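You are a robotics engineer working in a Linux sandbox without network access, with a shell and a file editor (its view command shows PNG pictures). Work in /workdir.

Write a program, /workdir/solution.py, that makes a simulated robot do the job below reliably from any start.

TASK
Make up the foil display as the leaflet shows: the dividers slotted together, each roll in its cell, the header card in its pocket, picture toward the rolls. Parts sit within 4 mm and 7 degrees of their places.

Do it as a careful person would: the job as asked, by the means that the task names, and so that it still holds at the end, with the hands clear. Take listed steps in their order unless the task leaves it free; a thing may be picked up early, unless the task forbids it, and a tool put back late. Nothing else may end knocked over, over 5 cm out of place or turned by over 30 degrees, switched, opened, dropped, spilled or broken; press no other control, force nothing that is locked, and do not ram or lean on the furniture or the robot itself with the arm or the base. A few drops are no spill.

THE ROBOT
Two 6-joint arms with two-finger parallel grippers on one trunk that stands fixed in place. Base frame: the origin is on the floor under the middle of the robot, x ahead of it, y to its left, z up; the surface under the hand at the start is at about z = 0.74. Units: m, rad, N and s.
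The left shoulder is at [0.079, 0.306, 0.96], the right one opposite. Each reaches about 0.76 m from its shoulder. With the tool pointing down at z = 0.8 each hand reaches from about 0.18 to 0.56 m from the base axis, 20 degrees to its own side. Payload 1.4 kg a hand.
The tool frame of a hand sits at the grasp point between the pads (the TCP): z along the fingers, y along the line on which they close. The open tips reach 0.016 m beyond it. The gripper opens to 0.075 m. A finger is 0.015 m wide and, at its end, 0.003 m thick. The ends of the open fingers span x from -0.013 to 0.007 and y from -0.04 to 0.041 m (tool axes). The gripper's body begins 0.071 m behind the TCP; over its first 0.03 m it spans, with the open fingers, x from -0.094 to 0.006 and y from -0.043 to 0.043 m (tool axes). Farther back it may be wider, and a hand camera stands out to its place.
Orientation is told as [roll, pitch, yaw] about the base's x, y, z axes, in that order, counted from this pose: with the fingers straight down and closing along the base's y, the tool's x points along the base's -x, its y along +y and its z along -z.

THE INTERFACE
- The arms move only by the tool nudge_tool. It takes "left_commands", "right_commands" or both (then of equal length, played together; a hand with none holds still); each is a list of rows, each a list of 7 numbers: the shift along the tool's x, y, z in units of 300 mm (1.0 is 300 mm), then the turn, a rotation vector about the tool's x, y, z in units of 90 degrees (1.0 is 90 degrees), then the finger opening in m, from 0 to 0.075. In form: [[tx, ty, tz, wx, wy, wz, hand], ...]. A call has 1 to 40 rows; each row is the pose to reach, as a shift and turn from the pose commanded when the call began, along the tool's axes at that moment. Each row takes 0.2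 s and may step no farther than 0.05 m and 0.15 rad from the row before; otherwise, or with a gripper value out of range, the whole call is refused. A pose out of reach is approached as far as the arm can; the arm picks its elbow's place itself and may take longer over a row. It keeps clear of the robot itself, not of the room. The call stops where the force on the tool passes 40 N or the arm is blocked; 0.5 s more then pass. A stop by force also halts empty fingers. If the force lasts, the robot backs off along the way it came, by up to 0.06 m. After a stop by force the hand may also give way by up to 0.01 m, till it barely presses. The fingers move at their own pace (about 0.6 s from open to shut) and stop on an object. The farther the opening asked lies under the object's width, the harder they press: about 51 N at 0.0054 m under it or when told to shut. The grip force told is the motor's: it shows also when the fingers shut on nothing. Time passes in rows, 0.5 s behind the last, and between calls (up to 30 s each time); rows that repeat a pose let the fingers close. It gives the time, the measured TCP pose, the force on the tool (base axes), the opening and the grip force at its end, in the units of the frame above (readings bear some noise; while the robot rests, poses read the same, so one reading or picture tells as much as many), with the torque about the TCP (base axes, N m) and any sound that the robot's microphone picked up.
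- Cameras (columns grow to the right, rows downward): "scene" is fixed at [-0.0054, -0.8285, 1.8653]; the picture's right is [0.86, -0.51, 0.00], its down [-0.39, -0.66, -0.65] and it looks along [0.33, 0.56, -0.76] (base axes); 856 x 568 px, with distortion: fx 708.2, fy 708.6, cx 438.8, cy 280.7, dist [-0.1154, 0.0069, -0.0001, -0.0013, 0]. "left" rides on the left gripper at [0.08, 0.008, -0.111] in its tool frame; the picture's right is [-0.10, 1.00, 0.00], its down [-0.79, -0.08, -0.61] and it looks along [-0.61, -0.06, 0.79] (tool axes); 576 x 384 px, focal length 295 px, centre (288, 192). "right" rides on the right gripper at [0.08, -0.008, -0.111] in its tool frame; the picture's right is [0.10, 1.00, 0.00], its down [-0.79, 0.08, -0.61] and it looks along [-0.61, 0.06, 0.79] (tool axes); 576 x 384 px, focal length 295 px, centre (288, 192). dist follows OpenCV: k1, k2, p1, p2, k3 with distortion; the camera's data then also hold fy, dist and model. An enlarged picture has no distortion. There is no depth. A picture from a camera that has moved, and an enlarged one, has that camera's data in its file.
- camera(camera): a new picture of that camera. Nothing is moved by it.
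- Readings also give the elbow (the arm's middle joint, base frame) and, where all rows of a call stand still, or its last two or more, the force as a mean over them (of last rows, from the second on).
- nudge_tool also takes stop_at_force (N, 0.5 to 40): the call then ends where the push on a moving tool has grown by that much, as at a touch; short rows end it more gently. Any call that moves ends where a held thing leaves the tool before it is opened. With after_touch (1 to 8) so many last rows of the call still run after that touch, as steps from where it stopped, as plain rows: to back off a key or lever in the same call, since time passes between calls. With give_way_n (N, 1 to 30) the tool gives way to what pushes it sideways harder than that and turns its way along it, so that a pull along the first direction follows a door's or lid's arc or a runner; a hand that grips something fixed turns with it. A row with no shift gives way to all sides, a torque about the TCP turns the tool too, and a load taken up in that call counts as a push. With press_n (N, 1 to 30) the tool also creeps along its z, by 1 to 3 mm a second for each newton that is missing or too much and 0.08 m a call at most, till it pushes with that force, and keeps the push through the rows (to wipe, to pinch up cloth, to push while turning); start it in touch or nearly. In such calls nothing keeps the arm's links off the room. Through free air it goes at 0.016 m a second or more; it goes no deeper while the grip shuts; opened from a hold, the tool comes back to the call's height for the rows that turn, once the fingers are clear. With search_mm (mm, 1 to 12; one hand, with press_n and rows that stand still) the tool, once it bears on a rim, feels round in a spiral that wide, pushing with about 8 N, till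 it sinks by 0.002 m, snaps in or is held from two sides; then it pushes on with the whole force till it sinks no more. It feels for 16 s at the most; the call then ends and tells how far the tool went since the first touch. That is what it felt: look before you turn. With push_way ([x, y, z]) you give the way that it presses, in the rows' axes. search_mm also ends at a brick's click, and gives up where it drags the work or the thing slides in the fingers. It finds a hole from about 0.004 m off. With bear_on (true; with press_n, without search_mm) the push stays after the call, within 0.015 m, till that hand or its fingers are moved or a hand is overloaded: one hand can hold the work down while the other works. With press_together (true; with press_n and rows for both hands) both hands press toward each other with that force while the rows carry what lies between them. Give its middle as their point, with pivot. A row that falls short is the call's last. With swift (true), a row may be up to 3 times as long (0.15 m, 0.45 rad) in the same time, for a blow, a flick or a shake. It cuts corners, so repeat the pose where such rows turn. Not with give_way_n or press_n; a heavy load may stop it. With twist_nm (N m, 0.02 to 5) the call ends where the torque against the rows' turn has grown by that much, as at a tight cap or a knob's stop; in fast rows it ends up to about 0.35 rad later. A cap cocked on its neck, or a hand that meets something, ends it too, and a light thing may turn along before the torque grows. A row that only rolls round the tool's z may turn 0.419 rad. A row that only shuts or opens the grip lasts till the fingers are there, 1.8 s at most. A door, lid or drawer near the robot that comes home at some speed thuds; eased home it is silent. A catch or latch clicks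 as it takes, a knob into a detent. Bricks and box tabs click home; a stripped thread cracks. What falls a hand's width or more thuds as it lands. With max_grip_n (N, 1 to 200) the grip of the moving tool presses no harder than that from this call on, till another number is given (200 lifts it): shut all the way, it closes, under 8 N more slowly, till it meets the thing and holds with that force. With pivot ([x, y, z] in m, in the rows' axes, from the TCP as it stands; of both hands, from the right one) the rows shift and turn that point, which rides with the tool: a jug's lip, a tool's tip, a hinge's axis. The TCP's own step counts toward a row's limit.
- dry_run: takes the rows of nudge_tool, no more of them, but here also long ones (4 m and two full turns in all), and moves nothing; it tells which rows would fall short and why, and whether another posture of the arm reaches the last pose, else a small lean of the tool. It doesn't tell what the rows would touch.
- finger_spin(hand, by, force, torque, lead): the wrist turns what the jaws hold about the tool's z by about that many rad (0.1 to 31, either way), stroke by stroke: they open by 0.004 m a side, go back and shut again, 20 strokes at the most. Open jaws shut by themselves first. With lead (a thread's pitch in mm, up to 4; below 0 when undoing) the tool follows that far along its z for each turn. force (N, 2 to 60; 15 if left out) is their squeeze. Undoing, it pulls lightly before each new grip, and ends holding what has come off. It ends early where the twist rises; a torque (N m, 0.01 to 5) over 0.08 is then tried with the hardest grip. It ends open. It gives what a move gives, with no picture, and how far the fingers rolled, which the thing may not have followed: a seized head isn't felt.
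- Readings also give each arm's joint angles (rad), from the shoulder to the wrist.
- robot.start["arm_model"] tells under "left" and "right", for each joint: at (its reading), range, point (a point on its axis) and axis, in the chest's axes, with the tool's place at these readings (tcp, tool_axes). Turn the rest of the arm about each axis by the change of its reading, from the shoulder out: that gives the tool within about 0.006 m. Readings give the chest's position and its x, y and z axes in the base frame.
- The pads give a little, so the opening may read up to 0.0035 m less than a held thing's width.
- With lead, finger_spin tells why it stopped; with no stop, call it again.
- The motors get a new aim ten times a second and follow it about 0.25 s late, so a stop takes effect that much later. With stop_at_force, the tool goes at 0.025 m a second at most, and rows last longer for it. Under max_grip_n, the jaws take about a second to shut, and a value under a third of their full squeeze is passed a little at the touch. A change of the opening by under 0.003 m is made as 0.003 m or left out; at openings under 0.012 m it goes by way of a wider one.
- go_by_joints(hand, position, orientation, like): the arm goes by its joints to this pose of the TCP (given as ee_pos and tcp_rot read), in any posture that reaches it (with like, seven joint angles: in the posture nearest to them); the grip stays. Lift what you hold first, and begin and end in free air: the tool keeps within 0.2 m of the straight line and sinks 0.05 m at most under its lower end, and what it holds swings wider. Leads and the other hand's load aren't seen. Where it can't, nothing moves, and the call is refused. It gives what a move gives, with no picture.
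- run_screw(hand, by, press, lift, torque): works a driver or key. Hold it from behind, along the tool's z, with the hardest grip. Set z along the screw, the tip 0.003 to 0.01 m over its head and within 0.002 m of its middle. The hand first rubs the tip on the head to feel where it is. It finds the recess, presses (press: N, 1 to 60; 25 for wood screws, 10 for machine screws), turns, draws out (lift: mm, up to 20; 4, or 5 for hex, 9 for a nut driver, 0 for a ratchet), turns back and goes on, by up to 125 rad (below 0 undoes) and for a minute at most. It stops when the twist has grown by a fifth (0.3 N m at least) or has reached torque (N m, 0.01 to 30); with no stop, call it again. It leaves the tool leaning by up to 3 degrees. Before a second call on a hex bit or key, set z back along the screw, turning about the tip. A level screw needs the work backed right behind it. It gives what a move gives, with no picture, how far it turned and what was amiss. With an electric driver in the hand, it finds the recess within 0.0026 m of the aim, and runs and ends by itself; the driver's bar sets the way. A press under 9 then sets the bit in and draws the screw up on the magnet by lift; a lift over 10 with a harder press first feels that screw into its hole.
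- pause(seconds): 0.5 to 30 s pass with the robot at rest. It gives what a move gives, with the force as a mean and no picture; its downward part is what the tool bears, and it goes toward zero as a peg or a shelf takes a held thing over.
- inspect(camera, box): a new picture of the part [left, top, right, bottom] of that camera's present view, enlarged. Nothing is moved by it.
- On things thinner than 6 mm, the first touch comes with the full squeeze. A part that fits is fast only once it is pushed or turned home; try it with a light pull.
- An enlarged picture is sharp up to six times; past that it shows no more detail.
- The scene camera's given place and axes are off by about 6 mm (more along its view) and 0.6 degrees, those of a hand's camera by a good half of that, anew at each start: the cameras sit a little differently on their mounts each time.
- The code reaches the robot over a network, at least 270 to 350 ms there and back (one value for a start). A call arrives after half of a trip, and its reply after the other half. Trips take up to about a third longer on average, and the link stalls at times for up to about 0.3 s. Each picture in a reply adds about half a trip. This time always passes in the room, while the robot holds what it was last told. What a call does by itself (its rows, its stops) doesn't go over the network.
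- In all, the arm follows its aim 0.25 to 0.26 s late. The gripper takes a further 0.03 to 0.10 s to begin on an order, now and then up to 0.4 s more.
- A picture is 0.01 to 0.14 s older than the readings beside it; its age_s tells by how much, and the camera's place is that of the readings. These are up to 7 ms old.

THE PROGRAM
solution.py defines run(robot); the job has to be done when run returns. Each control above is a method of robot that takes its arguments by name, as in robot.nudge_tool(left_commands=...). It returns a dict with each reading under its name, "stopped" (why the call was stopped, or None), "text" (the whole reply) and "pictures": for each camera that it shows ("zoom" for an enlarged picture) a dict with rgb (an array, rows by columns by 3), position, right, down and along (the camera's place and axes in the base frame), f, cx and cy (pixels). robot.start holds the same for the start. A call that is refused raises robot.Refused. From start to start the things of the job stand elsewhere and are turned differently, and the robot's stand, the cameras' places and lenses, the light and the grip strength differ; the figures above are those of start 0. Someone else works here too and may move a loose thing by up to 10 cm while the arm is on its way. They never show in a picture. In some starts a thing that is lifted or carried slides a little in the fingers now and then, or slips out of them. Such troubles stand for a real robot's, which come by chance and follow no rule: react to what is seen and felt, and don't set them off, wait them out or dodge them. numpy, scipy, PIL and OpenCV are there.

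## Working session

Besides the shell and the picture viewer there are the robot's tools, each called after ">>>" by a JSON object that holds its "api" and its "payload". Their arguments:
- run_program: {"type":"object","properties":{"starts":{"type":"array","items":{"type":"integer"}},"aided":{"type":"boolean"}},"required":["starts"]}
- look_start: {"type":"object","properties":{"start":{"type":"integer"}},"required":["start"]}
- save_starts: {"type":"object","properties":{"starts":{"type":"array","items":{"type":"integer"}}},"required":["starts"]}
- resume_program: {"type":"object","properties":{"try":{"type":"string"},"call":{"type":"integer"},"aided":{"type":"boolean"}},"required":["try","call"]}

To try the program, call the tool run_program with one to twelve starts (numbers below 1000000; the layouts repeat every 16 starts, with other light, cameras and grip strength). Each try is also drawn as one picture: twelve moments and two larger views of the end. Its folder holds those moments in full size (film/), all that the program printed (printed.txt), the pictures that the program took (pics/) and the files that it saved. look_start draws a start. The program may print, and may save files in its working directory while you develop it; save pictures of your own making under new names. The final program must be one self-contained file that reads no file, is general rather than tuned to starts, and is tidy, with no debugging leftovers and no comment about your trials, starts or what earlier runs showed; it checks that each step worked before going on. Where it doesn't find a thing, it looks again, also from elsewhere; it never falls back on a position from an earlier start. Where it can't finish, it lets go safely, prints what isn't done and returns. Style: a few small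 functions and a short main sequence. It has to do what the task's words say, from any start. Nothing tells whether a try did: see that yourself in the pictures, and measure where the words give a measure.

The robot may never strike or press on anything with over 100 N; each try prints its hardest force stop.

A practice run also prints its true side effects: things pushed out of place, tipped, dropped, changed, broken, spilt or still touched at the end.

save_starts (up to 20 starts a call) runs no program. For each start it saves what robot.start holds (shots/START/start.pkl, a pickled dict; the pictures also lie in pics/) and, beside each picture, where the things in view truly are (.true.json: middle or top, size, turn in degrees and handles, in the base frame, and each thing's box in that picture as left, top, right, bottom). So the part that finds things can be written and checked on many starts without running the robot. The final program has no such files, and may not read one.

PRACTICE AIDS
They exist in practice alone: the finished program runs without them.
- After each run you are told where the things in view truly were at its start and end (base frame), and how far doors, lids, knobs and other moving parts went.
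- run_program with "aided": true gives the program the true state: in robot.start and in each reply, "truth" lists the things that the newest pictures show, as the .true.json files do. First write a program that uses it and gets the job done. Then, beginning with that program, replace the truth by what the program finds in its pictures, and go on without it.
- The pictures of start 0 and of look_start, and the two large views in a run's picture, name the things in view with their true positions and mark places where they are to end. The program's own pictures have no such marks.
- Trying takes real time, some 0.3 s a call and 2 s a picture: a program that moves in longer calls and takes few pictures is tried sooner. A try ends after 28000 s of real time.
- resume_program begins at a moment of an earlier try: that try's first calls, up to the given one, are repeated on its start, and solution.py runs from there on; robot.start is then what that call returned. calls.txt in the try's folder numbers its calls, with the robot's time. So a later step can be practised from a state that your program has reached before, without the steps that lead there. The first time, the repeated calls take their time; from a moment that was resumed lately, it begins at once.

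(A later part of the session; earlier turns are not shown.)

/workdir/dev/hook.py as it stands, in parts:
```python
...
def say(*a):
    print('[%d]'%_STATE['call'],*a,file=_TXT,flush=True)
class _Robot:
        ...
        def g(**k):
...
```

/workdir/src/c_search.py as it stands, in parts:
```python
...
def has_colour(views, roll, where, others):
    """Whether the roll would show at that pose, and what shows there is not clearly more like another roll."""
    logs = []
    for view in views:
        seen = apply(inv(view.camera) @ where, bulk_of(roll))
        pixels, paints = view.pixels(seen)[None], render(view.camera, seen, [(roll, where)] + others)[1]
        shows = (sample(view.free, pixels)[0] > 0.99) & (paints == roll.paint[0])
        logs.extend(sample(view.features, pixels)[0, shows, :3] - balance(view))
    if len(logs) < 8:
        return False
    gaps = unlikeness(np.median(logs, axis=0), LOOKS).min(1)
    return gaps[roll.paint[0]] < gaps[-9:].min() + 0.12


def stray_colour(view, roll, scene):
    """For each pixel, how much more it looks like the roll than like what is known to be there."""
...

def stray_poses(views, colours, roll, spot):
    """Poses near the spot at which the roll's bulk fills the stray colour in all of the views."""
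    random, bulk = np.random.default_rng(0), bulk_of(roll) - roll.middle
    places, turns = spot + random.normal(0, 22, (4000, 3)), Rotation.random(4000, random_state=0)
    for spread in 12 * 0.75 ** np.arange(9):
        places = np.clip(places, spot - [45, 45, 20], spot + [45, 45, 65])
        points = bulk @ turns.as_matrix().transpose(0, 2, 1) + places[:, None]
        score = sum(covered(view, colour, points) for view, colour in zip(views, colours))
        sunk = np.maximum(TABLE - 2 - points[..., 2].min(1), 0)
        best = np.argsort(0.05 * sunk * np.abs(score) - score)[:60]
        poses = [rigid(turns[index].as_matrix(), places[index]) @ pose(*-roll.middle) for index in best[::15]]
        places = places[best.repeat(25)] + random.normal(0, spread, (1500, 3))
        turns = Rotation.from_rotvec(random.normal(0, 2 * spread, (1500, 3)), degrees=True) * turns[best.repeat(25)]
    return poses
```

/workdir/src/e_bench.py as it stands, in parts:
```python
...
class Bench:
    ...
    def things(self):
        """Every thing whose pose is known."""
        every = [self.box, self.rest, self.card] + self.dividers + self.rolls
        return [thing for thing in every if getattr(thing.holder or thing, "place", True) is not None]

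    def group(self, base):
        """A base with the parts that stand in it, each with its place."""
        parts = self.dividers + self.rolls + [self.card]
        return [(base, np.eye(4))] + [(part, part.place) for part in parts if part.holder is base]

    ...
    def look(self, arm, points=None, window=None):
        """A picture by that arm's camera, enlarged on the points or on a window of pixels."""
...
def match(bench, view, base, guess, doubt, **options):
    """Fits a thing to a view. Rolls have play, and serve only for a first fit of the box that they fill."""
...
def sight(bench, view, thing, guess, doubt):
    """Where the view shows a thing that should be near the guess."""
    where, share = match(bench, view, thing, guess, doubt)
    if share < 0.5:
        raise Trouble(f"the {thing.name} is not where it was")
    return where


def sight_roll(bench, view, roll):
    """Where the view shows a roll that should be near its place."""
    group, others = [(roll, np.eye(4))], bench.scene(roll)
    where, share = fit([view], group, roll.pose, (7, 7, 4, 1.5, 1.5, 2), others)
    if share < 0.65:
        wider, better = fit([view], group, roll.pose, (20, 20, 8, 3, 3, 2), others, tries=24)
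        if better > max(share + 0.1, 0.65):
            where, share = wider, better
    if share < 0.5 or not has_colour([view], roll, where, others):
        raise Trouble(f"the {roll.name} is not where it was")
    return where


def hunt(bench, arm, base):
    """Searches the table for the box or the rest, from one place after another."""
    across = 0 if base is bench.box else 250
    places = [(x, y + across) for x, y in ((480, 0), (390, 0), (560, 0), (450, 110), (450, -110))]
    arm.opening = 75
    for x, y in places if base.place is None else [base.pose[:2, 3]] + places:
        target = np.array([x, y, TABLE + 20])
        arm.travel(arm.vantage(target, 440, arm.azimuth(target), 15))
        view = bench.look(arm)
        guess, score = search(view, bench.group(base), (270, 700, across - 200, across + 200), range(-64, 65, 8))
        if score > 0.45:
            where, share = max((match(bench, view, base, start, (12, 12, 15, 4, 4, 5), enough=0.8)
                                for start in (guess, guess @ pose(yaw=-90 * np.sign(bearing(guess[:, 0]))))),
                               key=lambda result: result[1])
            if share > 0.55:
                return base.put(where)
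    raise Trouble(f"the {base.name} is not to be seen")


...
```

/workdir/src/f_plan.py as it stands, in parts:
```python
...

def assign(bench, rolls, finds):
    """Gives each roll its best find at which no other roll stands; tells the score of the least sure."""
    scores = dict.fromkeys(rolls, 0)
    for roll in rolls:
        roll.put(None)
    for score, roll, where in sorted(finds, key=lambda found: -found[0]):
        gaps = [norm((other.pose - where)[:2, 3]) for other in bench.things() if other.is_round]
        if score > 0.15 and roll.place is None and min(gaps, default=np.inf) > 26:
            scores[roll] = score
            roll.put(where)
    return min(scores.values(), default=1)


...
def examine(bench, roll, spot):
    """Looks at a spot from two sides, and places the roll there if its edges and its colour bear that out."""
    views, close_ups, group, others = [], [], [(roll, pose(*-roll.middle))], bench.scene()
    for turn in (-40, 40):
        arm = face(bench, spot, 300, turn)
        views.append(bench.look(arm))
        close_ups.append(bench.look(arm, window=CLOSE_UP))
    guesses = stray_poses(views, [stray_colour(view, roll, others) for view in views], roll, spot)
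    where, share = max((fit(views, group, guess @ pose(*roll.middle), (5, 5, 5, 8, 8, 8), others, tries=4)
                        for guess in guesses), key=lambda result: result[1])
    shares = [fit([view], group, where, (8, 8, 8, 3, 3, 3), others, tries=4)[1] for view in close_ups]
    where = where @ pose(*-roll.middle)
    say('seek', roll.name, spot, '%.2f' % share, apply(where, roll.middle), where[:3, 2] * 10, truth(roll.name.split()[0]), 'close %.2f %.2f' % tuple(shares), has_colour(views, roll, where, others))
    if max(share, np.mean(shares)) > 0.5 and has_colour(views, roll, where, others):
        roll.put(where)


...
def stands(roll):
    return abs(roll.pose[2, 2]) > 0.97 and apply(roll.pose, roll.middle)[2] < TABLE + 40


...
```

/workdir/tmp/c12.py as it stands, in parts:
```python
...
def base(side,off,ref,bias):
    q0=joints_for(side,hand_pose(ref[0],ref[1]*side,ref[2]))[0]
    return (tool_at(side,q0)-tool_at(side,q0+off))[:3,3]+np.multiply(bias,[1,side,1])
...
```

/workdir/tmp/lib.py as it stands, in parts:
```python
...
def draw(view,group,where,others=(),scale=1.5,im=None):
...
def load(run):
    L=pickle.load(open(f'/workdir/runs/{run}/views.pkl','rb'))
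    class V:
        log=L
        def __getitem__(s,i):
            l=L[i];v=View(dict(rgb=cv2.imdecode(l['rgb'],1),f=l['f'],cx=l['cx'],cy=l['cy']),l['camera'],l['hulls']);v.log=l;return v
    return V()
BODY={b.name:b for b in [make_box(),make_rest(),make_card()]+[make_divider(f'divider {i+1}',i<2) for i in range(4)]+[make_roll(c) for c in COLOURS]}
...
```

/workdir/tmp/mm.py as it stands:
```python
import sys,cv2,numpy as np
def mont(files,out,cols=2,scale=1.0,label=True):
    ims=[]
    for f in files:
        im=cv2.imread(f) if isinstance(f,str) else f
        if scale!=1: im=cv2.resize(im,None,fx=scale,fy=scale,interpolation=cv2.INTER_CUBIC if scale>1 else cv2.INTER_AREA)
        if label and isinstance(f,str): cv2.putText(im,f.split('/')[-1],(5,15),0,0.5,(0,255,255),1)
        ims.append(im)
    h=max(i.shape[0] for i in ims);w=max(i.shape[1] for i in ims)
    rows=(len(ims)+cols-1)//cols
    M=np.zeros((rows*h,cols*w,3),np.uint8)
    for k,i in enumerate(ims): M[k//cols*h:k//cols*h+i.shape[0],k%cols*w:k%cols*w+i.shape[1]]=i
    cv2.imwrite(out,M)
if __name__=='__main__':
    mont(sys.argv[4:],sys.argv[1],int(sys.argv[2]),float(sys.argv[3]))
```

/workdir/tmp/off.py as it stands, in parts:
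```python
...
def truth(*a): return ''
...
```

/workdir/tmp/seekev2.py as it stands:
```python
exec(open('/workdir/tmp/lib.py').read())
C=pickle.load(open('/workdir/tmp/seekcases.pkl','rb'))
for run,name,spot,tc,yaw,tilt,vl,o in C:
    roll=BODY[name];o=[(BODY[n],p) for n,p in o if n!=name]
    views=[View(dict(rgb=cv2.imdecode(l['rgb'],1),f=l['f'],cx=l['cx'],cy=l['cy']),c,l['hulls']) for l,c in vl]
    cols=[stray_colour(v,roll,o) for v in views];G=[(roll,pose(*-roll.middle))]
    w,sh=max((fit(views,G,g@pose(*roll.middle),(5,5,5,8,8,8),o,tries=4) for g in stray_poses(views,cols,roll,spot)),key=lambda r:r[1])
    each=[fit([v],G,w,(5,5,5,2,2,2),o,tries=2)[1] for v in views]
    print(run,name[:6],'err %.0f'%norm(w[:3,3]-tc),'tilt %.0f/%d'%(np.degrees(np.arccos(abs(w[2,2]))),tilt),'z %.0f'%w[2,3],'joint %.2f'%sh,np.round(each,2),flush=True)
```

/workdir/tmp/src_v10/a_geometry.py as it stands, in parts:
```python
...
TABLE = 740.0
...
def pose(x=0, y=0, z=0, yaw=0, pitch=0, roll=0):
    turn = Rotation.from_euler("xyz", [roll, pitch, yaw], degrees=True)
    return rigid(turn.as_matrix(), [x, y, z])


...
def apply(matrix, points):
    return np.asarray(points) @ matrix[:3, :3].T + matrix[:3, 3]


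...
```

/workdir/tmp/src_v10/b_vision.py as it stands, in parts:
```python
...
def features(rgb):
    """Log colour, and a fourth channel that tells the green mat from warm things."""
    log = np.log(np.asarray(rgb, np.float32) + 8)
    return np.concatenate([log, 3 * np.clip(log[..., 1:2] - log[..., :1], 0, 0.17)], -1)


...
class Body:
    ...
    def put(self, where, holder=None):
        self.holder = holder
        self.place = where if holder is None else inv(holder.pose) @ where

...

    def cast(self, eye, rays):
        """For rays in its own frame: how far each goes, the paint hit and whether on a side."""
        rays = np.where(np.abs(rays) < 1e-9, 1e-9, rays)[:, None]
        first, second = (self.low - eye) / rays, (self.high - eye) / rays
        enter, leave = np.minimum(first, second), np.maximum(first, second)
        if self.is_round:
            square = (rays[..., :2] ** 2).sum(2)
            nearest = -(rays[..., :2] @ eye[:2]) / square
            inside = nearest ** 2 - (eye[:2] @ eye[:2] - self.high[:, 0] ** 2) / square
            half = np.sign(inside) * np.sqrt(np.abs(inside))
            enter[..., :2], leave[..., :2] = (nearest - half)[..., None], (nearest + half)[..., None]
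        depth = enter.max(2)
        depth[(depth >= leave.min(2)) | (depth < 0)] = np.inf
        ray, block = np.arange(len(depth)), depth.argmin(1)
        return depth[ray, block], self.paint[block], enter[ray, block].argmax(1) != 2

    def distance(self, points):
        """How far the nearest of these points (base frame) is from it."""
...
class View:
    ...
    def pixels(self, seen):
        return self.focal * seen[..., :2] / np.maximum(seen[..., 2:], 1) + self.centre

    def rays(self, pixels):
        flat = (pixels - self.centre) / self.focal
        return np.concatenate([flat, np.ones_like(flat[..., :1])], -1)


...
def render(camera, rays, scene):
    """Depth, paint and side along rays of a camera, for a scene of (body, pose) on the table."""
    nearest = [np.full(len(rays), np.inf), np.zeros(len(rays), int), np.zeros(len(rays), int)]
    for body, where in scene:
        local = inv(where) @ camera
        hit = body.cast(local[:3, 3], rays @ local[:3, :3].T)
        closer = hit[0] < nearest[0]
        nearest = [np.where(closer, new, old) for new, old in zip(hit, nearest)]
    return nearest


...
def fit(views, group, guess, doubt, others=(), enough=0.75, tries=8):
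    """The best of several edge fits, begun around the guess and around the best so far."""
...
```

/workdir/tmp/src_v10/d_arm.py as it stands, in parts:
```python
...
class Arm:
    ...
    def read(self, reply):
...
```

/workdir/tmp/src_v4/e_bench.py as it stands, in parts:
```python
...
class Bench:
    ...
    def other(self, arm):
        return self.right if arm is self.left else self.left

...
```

```bash
cd /workdir; sed -i 's/return gaps\[roll.paint\[0\]\] < gaps\[-9:\].min() + 0.12/return gaps[roll.paint[0]] < 2 * gaps[-9:].min() + 0.1/' src/c_search.py; python3 - <<'E'
def sub(f,a,b):
    s=open(f).read();assert s.count(a)==1,(f,a,s.count(a));open(f,'w').write(s.replace(a,b))
sub('/workdir/src/g_work.py','''    view = bench.look(arm)
    base.put(sight_roll(bench, view, base) if base.is_round else sight(bench, view, base, base.pose, (7, 7, 4, 1.5, 1.5, 2)))
''','''    view, doubt = bench.look(arm), (7, 7, 4, 1.5, 1.5, 2)
    base.put(sight_roll(bench, view, base, doubt) if base.is_round else sight(bench, view, base, base.pose, doubt))
''')
sub('/workdir/src/e_bench.py','def sight_roll(bench, view, roll):','def sight_roll(bench, view, roll, doubt):')
sub('/workdir/src/e_bench.py','roll.pose, (7, 7, 4, 1.5, 1.5, 2), others)','roll.pose, doubt, others)')
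sub('/workdir/src/f_plan.py','apply(roll.pose, roll.middle)[2] < TABLE + 40','apply(roll.pose, roll.middle)[2] < TABLE + 46')
E
cat > tmp/t5.py <<'E'
exec(open('/workdir/tmp/lib.py').read())
import re
ims=[]
for run in ('067_start114','067_start110','067_start103'):
    V=load(run)
    for l in open(f'/workdir/runs/{run}/log.txt'):
        m=re.match(r'\[\d+\] fit \w+ roll (\[\d+, \d+\])',l)
        if m: last=eval(m.group(1))
        m=re.match(r'\[(\d+)\] seek (\w+ roll) \[([^\]]*)\] (\S+) .*array\(\[([^\]]*)\]\), (\S+), (\d+)',l)
        if not m or (run=='067_start110' and 480<int(m.group(1))<935): continue
        roll=BODY[m.group(2)];spot=np.array(m.group(3).split(),float);tc=np.array(m.group(5).split(','),float)
        views=[V[j] for j in last];cu=[V[j+1] for j in last];o=[(BODY[n],p) for n,p in V.log[last[0]]['fits'][0]['others']];G=[(roll,pose(*-roll.middle))]
        cols=[stray_colour(v,roll,o) for v in views]
        w,sh=max((fit(views,G,g@pose(*roll.middle),(5,5,5,8,8,8),o,tries=4) for g in stray_poses(views,cols,roll,spot)),key=lambda r:r[1])
        each=[fit([v],G,w,(8,8,8,3,3,3),o,tries=4)[1] for v in cu]
        print(run,m.group(1),roll.name[:6],'spot %.0f err %.0f'%(norm(spot-tc),norm(w[:3,3]-tc)),'tilt %.0f/%s'%(np.degrees(np.arccos(abs(w[2,2]))),m.group(7)),'joint %.2f (%s)'%(sh,m.group(4)),np.round(each,2),has_colour(views,roll,w@pose(*-roll.middle),o),flush=True)
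        if (run,m.group(1)) in(('067_start114','505'),('067_start110','1246')):
            for v,c in zip(views,cols): ims+=[draw(v,G,w,o,scale=.7),cv2.resize(cv2.cvtColor(np.uint8(127*(c+1)),cv2.COLOR_GRAY2BGR),None,fx=.7,fy=.7)]
mont(ims,'/workdir/tmp/m.png',4)
E
time python3 tmp/t5.py
```

```text
067_start114 486 silver spot 204 err 204 tilt 26/90 joint 0.12 (0.14) [0.   0.04] True
067_start114 494 silver spot 121 err 134 tilt 23/90 joint 0.04 (0.03) [0.03 0.  ] True
067_start114 505 silver spot 10 err 101 tilt 83/90 joint 0.09 (0.28) [0.01 0.14] True
067_start114 522 silver spot 361 err 345 tilt 0/90 joint 0.67 (0.67) [0.81 0.62] True
067_start114 670 orange spot 143 err 143 tilt 88/58 joint 0.80 (0.74) [0.94 0.91] False
067_start114 910 orange spot 39 err 4 tilt 52/52 joint 0.90 (0.90) [0.94 0.91] True
067_start114 1079 red ro spot 12 err 20 tilt 58/0 joint 0.26 (0.35) [0.26 0.29] True
067_start114 1111 red ro spot 55 err 30 tilt 59/0 joint 0.21 (0.31) [0.36 0.2 ] True
067_start114 1228 red ro spot 17 err 6 tilt 58/0 joint 0.46 (0.86) [0.64 0.46] True
067_start110 404 silver spot 885 err 939 tilt 26/0 joint 0.16 (0.04) [0.   0.13] True
067_start110 414 silver spot 881 err 910 tilt 33/0 joint 0.22 (0.17) [0.22 0.  ] True
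067_start110 427 silver spot 907 err 938 tilt 25/0 joint 0.13 (0.16) [0.05 0.  ] True
067_start110 443 silver spot 878 err 904 tilt 29/0 joint 0.14 (0.08) [0.   0.06] True
067_start110 464 silver spot 876 err 901 tilt 21/0 joint 0.09 (0.22) [0 0] True
067_start110 1002 orange spot 38 err 12 tilt 48/50 joint 0.65 (0.64) [0.91 0.93] True
067_start110 1246 pink r spot 38 err 7 tilt 73/101 joint 0.43 (0.32) [0.42 0.64] True
067_start110 1261 pink r spot 54 err 6 tilt 74/101 joint 0.43 (0.45) [0.23 0.69] True
067_start110 1414 purple spot 20 err 20 tilt 2/0 joint 0.91 (0.91) [0.98 0.95] True
067_start110 1579 blue r spot 33 err 7 tilt 56/59 joint 0.60 (0.66) [0.89 0.85] True
067_start110 1722 green  spot 24 err 14 tilt 89/90 joint 0.66 (0.65) [0.7  0.84] True
067_start110 1805 green  spot 14 err 12 tilt 90/90 joint 0.81 (0.83) [0.78 0.76] True
067_start110 1876 green  spot 14 err 14 tilt 85/90 joint 0.78 (0.77) [0.72 0.77] True
067_start110 1931 green  spot 22 err 14 tilt 86/90 joint 0.81 (0.80) [0.82 0.77] True
067_start110 1986 green  spot 19 err 15 tilt 85/90 joint 0.81 (0.85) [0.7  0.78] True
067_start103 317 gold r spot 8 err 6 tilt 90/90 joint 0.75 (0.74) [0.91 0.9 ] True
067_start103 923 green  spot 12 err 6 tilt 90/90 joint 0.75 (0.75) [0.86 0.87] True
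067_start103 1098 black  spot 30 err 3 tilt 89/90 joint 0.77 (0.69) [0.69 0.78] True
real	1m7.043s
user	1m5.471s
sys	0m1.159s
```

View /workdir/tmp/m.png

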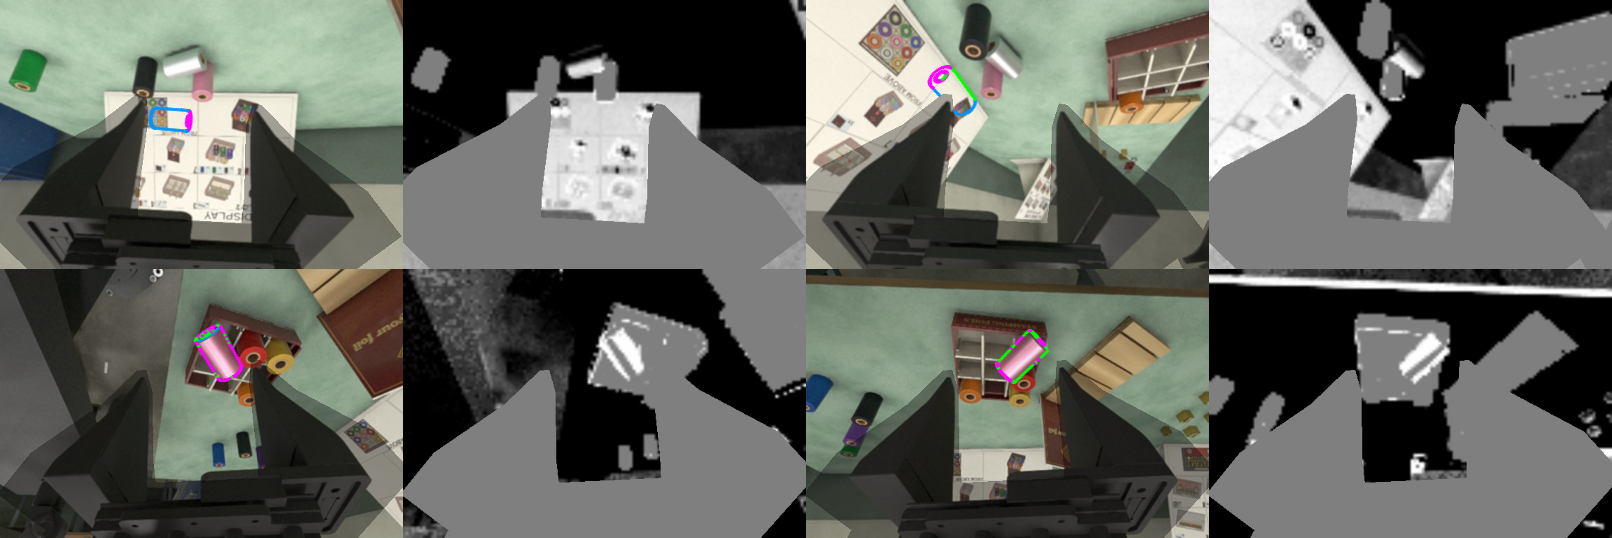

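```bash
cd /workdir; python3 - <<'E'
def sub(f,a,b):
    s=open(f).read();assert s.count(a)==1,(f,a,s.count(a));open(f,'w').write(s.replace(a,b))
f='src/f_plan.py';c='src/c_search.py'
sub(f,'''def assign(bench''','''def is_vacant(bench, point):
    """Whether no roll is known to have its middle near this point."""
    return all(norm(apply(roll.pose, roll.middle) - point) > 26 for roll in bench.things() if roll.is_round)


def assign(bench''')
sub(f,'''        gaps = [norm((other.pose - where)[:2, 3]) for other in bench.things() if other.is_round]
        if score > 0.15 and roll.place is None and min(gaps, default=np.inf) > 26:
''','''        if score > 0.15 and roll.place is None and is_vacant(bench, apply(where, roll.middle)):
''')
sub(f,'''    guesses = stray_poses(views, [stray_colour(view, roll, others) for view in views], roll, spot)
''','''    rise = 65 if min(bench.box.distance([spot]), bench.rest.distance([spot])) < 50 else 12
    guesses = stray_poses(views, [stray_colour(view, roll, others) for view in views], roll, spot, rise)
''')
sub(f,'''    where = where @ pose(*-roll.middle)
    say('seek', roll.name, spot, '%.2f' % share, apply(where, roll.middle), where[:3, 2] * 10, truth(roll.name.split()[0]), 'close %.2f %.2f' % tuple(shares), has_colour(views, roll, where, others))
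    if max(share, np.mean(shares)) > 0.5 and has_colour(views, roll, where, others):
        roll.put(where)
''','''    middle, where = where[:3, 3], where @ pose(*-roll.middle)
    say('seek', roll.name, spot, '%.2f' % share, middle, where[:3, 2] * 10, truth(roll.name.split()[0]), 'close %.2f %.2f' % tuple(shares), is_vacant(bench, middle), has_colour(views, roll, where, others))
    if max(share, np.mean(shares)) > 0.5 and is_vacant(bench, middle) and has_colour(views, roll, where, others):
        roll.put(where)
''')
sub(c,'''def stray_poses(views, colours, roll, spot):
    """Poses near the spot at which the roll's bulk fills the stray colour in all of the views."""''','''def stray_poses(views, colours, roll, spot, rise):
    """Poses near the spot, and at most rise above it, at which the roll fills the stray colour in all of the views."""''')
sub(c,'[45, 45, 65]','[45, 45, rise]')
s=open('tmp/t5.py').read()
s=s.replace("stray_poses(views,cols,roll,spot)","stray_poses(views,cols,roll,spot,rise)").replace("        cols=[","        [b.put(p) for b,p in o];rise=65 if min(b.distance([spot]) for b,p in o if b.name in('box','rest'))<50 else 12\n        cols=[").replace("has_colour(views,roll,w@pose(*-roll.middle),o)","has_colour(views,roll,w@pose(*-roll.middle),o),rise,min([round(norm(apply(p,b.middle)-w[:3,3])) for b,p in o if b.is_round])")
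open('tmp/t5.py','w').write(s)
s=open('tmp/seekev2.py').read()
s=s.replace("stray_poses(views,cols,roll,spot)","stray_poses(views,cols,roll,spot,rise)").replace("    cols=[","    [b.put(p) for b,p in o];rise=65 if min(b.distance([spot]) for b,p in o if b.name in('box','rest'))<50 else 12\n    cols=[").replace("np.round(each,2)","has_colour(views,roll,w@pose(*-roll.middle),o)")
open('tmp/seekev2.py','w').write(s)
E
(python3 tmp/t5.py > tmp/o1.txt &  python3 tmp/seekev2.py > tmp/o2.txt; wait); cut -c5- tmp/o1.txt | head -19; awk '{ if ($(NF-1)<0.62 || $NF!="True") print }' tmp/o2.txt
```

```text
start114 486 silver spot 204 err 214 tilt 30/90 joint 0.23 (0.14) [0.   0.05] True 12 142
start114 494 silver spot 121 err 124 tilt 28/90 joint 0.26 (0.03) [0.32 0.05] True 12 105
start114 505 silver spot 10 err 8 tilt 70/90 joint 0.21 (0.28) [0.14 0.15] True 12 40
start114 522 silver spot 361 err 345 tilt 0/90 joint 0.66 (0.67) [0.53 0.62] True 12 4
start114 670 orange spot 143 err 142 tilt 89/58 joint 0.77 (0.74) [0.92 0.91] False 12 58
start114 910 orange spot 39 err 4 tilt 52/52 joint 0.90 (0.90) [0.94 0.91] True 65 40
start114 1079 red ro spot 12 err 20 tilt 58/0 joint 0.26 (0.35) [0.26 0.29] True 65 20
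start114 1111 red ro spot 55 err 30 tilt 59/0 joint 0.21 (0.31) [0.36 0.2 ] True 65 29
start114 1228 red ro spot 17 err 6 tilt 58/0 joint 0.46 (0.86) [0.64 0.46] True 65 6
start110 404 silver spot 885 err 908 tilt 28/0 joint 0.39 (0.04) [0.03 0.  ] True 12 235
start110 414 silver spot 881 err 904 tilt 23/0 joint 0.16 (0.17) [0.   0.04] True 12 81
start110 427 silver spot 907 err 937 tilt 32/0 joint 0.34 (0.16) [0.03 0.  ] True 12 339
start110 443 silver spot 878 err 899 tilt 23/0 joint 0.19 (0.08) [0 0] True 12 144
start110 464 silver spot 876 err 906 tilt 24/0 joint 0.10 (0.22) [0.   0.04] True 12 80
start110 1002 orange spot 38 err 12 tilt 48/50 joint 0.65 (0.64) [0.91 0.93] True 65 85
start110 1246 pink r spot 38 err 7 tilt 73/101 joint 0.43 (0.32) [0.42 0.64] True 65 56
start110 1261 pink r spot 54 err 6 tilt 74/101 joint 0.43 (0.45) [0.23 0.69] True 65 44
start110 1414 purple spot 20 err 20 tilt 2/0 joint 0.91 (0.91) [0.98 0.94] True 12 90
start110 1579 blue r spot 33 err 7 tilt 56/59 joint 0.60 (0.66) [0.89 0.85] True 65 55
038_start28 pink r err 1499 tilt 84/90 z 779 joint 0.28 True
038_start28 pink r err 1569 tilt 31/90 z 781 joint 0.33 True
038_start28 pink r err 1570 tilt 26/90 z 784 joint 0.39 True
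038_start28 pink r err 1500 tilt 87/90 z 775 joint 0.32 True
038_start28 pink r err 1364 tilt 68/90 z 774 joint 0.40 True
044_start39 black  err 6 tilt 90/90 z 762 joint 0.61 True
045_start59 blue r err 1316 tilt 54/90 z 778 joint 0.11 True
045_start59 blue r err 1317 tilt 54/90 z 778 joint 0.09 True
045_start59 blue r err 1318 tilt 56/90 z 776 joint 0.08 True
045_start59 blue r err 1317 tilt 56/90 z 776 joint 0.07 True
045_start59 blue r err 1317 tilt 56/90 z 777 joint 0.08 True
```

```bash
cd /workdir; cat > tmp/t6.py <<'E'
exec(open('/workdir/tmp/lib.py').read())
import re
run='067_start114';V=load(run)
for l in open(f'/workdir/runs/{run}/log.txt'):
    m=re.match(r'\[\d+\] fit \w+ roll (\[\d+, \d+\])',l)
    if m: last=eval(m.group(1))
    if l.startswith('[505] seek'): break
roll=BODY['silver roll'];views=[V[j] for j in last];cu=[V[j+1] for j in last];o=[(BODY[n],p) for n,p in V.log[last[0]]['fits'][0]['others']];G=[(roll,pose(*-roll.middle))]
print(last,[t for t in V.log[last[0]]['truth'] if 'silver' in t['name']])
w=pose(634,-70,758.4,13+90,pitch=90);ims=[]
w,q=fit(views,G,w,(5,5,5,3,3,3),o,tries=12);print(w[:3,3],w[:3,2],q)
for v in cu:
    w2,q=fit([v],G,w,(8,8,8,3,3,3),o,tries=8);print(q)
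    p=v.pixels(apply(inv(v.camera),w[:3,3])).astype(int);cr=lambda im:im[max(0,4*(p[1]-60)):4*(p[1]+60),4*(p[0]-70):4*(p[0]+70)]
    ims+=[cr(cv2.resize(np.uint8(v.rgb[:,:,::-1]),None,fx=4,fy=4,interpolation=cv2.INTER_CUBIC)),cr(draw(v,G,w2,o,4)),cr(cv2.resize(cv2.cvtColor(np.uint8(v.features[...,3]*490),cv2.COLOR_GRAY2BGR),None,fx=4,fy=4))]
mont(ims,'/workdir/tmp/m.png',3,.8)
E
python3 tmp/t6.py
```

```text
[164, 166] [{'name': 'silver foil roll', 'centre': [0.637, -0.066, 0.758], 'size': [0.037, 0.037, 0.064], 'yaw': 13.0, 'tilt': 90, 'foot_top_z': [0.735, 0.78]}]
[633.96 -69.58 759.67] [-0.22  0.97  0.01] 0.48156115550092193
0.5912087912087912
0.347568208778173
```

View /workdir/tmp/m.png

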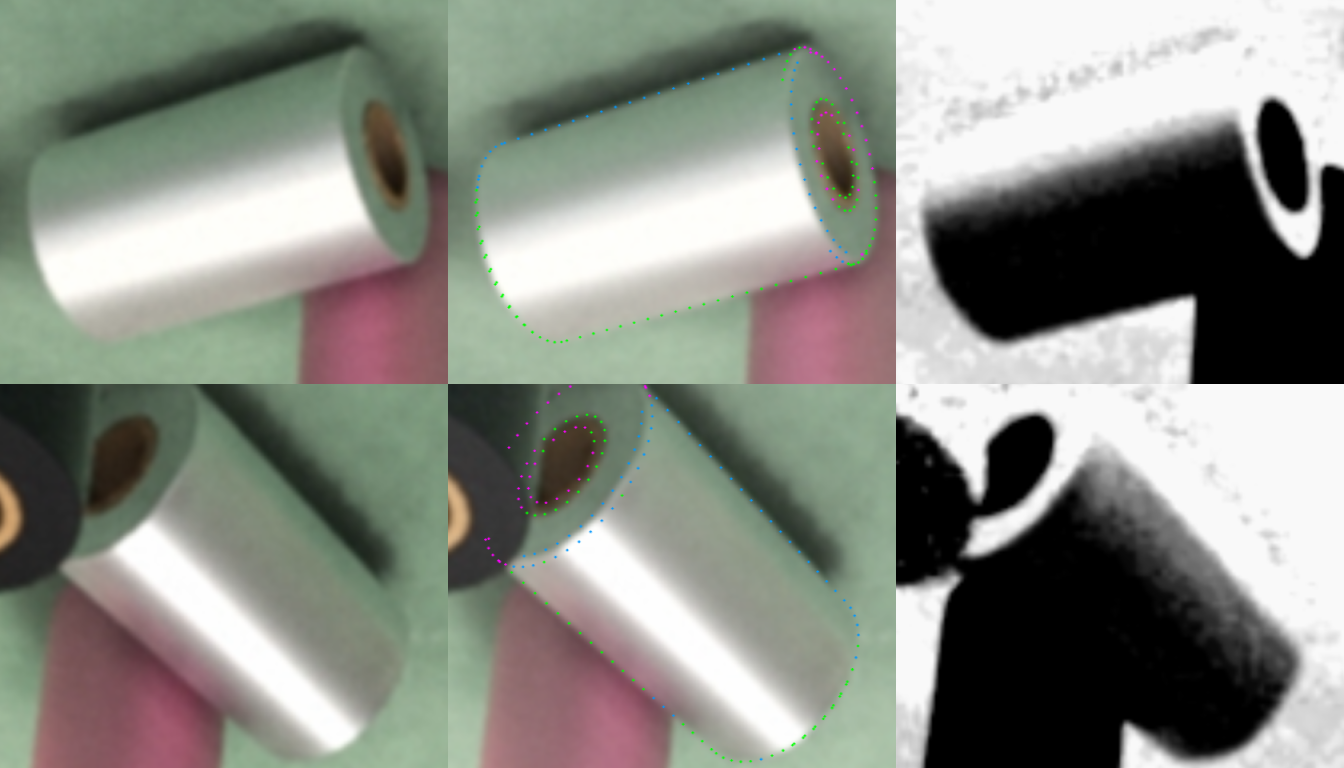

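```bash
cd /workdir; cp src/b_vision.py tmp/b_vision_old.py; python3 - <<'E'
def sub(f,a,b):
    s=open(f).read();assert s.count(a)==1,(f,a,s.count(a));open(f,'w').write(s.replace(a,b))
f='src/b_vision.py'
sub(f,'''    def cast(self, eye, rays):
        """For rays in its own frame: how far each goes, the paint hit and whether on a side."""
''','''    def cast(self, eye, rays, up):
        """For rays in its own frame: how far each goes, the paint hit, and whether a side or foil that mirrors the mat."""
''')
sub(f,'''        return depth[ray, block], self.paint[block], enter[ray, block].argmax(1) != 2
''','''        on_side = enter[ray, block].argmax(1) != 2
        if self.is_round:
            outward = (eye + enter[ray, block].max(1, keepdims=True) * rays[:, 0]) * [1, 1, 0] / self.high[block, :1]
            normals = np.where(on_side[:, None], outward, [0, 0, 1])
            on_side = rays[:, 0] @ up < 2 * (rays[:, 0] * normals).sum(1) * (normals @ up)
        return depth[ray, block], self.paint[block], on_side
''')
sub(f,'rays @ local[:3, :3].T)','rays @ local[:3, :3].T, where[2, :3])')
E
python3 tmp/t6.py; (python3 tmp/t5.py > tmp/o1.txt &  python3 tmp/seekev2.py > tmp/o2.txt; wait); cut -c5- tmp/o1.txt | awk '$6<30'; awk '$5<50{printf "%s:%s/%s:%s ",$2,$5,$7,$(NF-1)} $5>50{printf "F:%s ",$(NF-1)}' tmp/o2.txt
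```

```text
[164, 166] [{'name': 'silver foil roll', 'centre': [0.637, -0.066, 0.758], 'size': [0.037, 0.037, 0.064], 'yaw': 13.0, 'tilt': 90, 'foot_top_z': [0.735, 0.78]}]
[633.94 -69.58 759.67] [-0.22  0.97  0.01] 0.7167028199566161
0.7878787878787877
0.5530371713508613
start114 1079 red ro spot 12 err 20 tilt 58/0 joint 0.26 (0.35) [0.25 0.27] True 65 20
start114 1228 red ro spot 17 err 7 tilt 56/0 joint 0.45 (0.86) [0.55 0.42] True 65 7
start103 317 gold r spot 8 err 6 tilt 90/90 joint 0.73 (0.74) [0.93 0.91] True 12 54
blue:5/87/90:0.82 blue:7/89/90:0.80 F:0.91 F:0.75 F:0.80 blue:10/89/90:0.82 F:0.68 F:0.83 F:0.34 F:0.32 F:0.33 F:0.33 F:0.38 F:0.64 F:0.86 F:0.94 F:0.96 red:6/90/90:0.93 red:5/0/0:0.98 red:7/0/0:0.95 red:7/0/0:0.97 F:0.81 red:6/0/0:1.00 F:0.97 F:0.66 blue:5/87/90:0.85 F:0.79 red:6/0/0:0.99 F:0.76 F:0.77 F:0.11 F:0.11 F:0.08 F:0.07 F:0.08 F:0.70 pink:11/1/0:0.86 red:6/0/0:0.98 red:5/89/90:0.65 red:6/0/0:0.99 F:0.77 F:0.95 
```

```bash
cd /workdir; ls; wc -l src/*; cat mk.sh mkfinal.sh; ls runs 2>/dev/null | tail -5; ls dev | tail -5
```

```text
__pycache__
dev
mk.sh
mkfinal.sh
pics
runs
shots
solution.py
src
start0
tmp
   77 src/a_geometry.py
  298 src/b_vision.py
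  137 src/c_search.py
  245 src/d_arm.py
  168 src/e_bench.py
  363 src/f_plan.py
  317 src/g_work.py
   54 src/h_job.py
   41 src/z_main.py
 1700 total
#!/bin/bash
cat /workdir/src/[a-y]_*.py ${1:-/workdir/src/z_main.py} /workdir/dev/hook.py > /workdir/solution.py
python3 -m py_compile /workdir/solution.py
#!/bin/bash
cat /workdir/src/[a-z]_*.py | grep -v '^ *say(' | python3 -c "
import sys,re
s=re.sub(r'\n+(?=^(def |class |# -----))',lambda m:'\n\n\n',sys.stdin.read(),flags=re.M)
s=re.sub(r'(^# -----.*)\n+',r'\1\n\n',s,flags=re.M)
sys.stdout.write(s.rstrip('\n')+'\n')" > ${1:-/workdir/solution.py}
python3 -m py_compile ${1:-/workdir/solution.py}
065_start117
065_start118
067_start103
067_start110
067_start114
x6.py
x6a.py
x7.py
x8.py
x9.py
```

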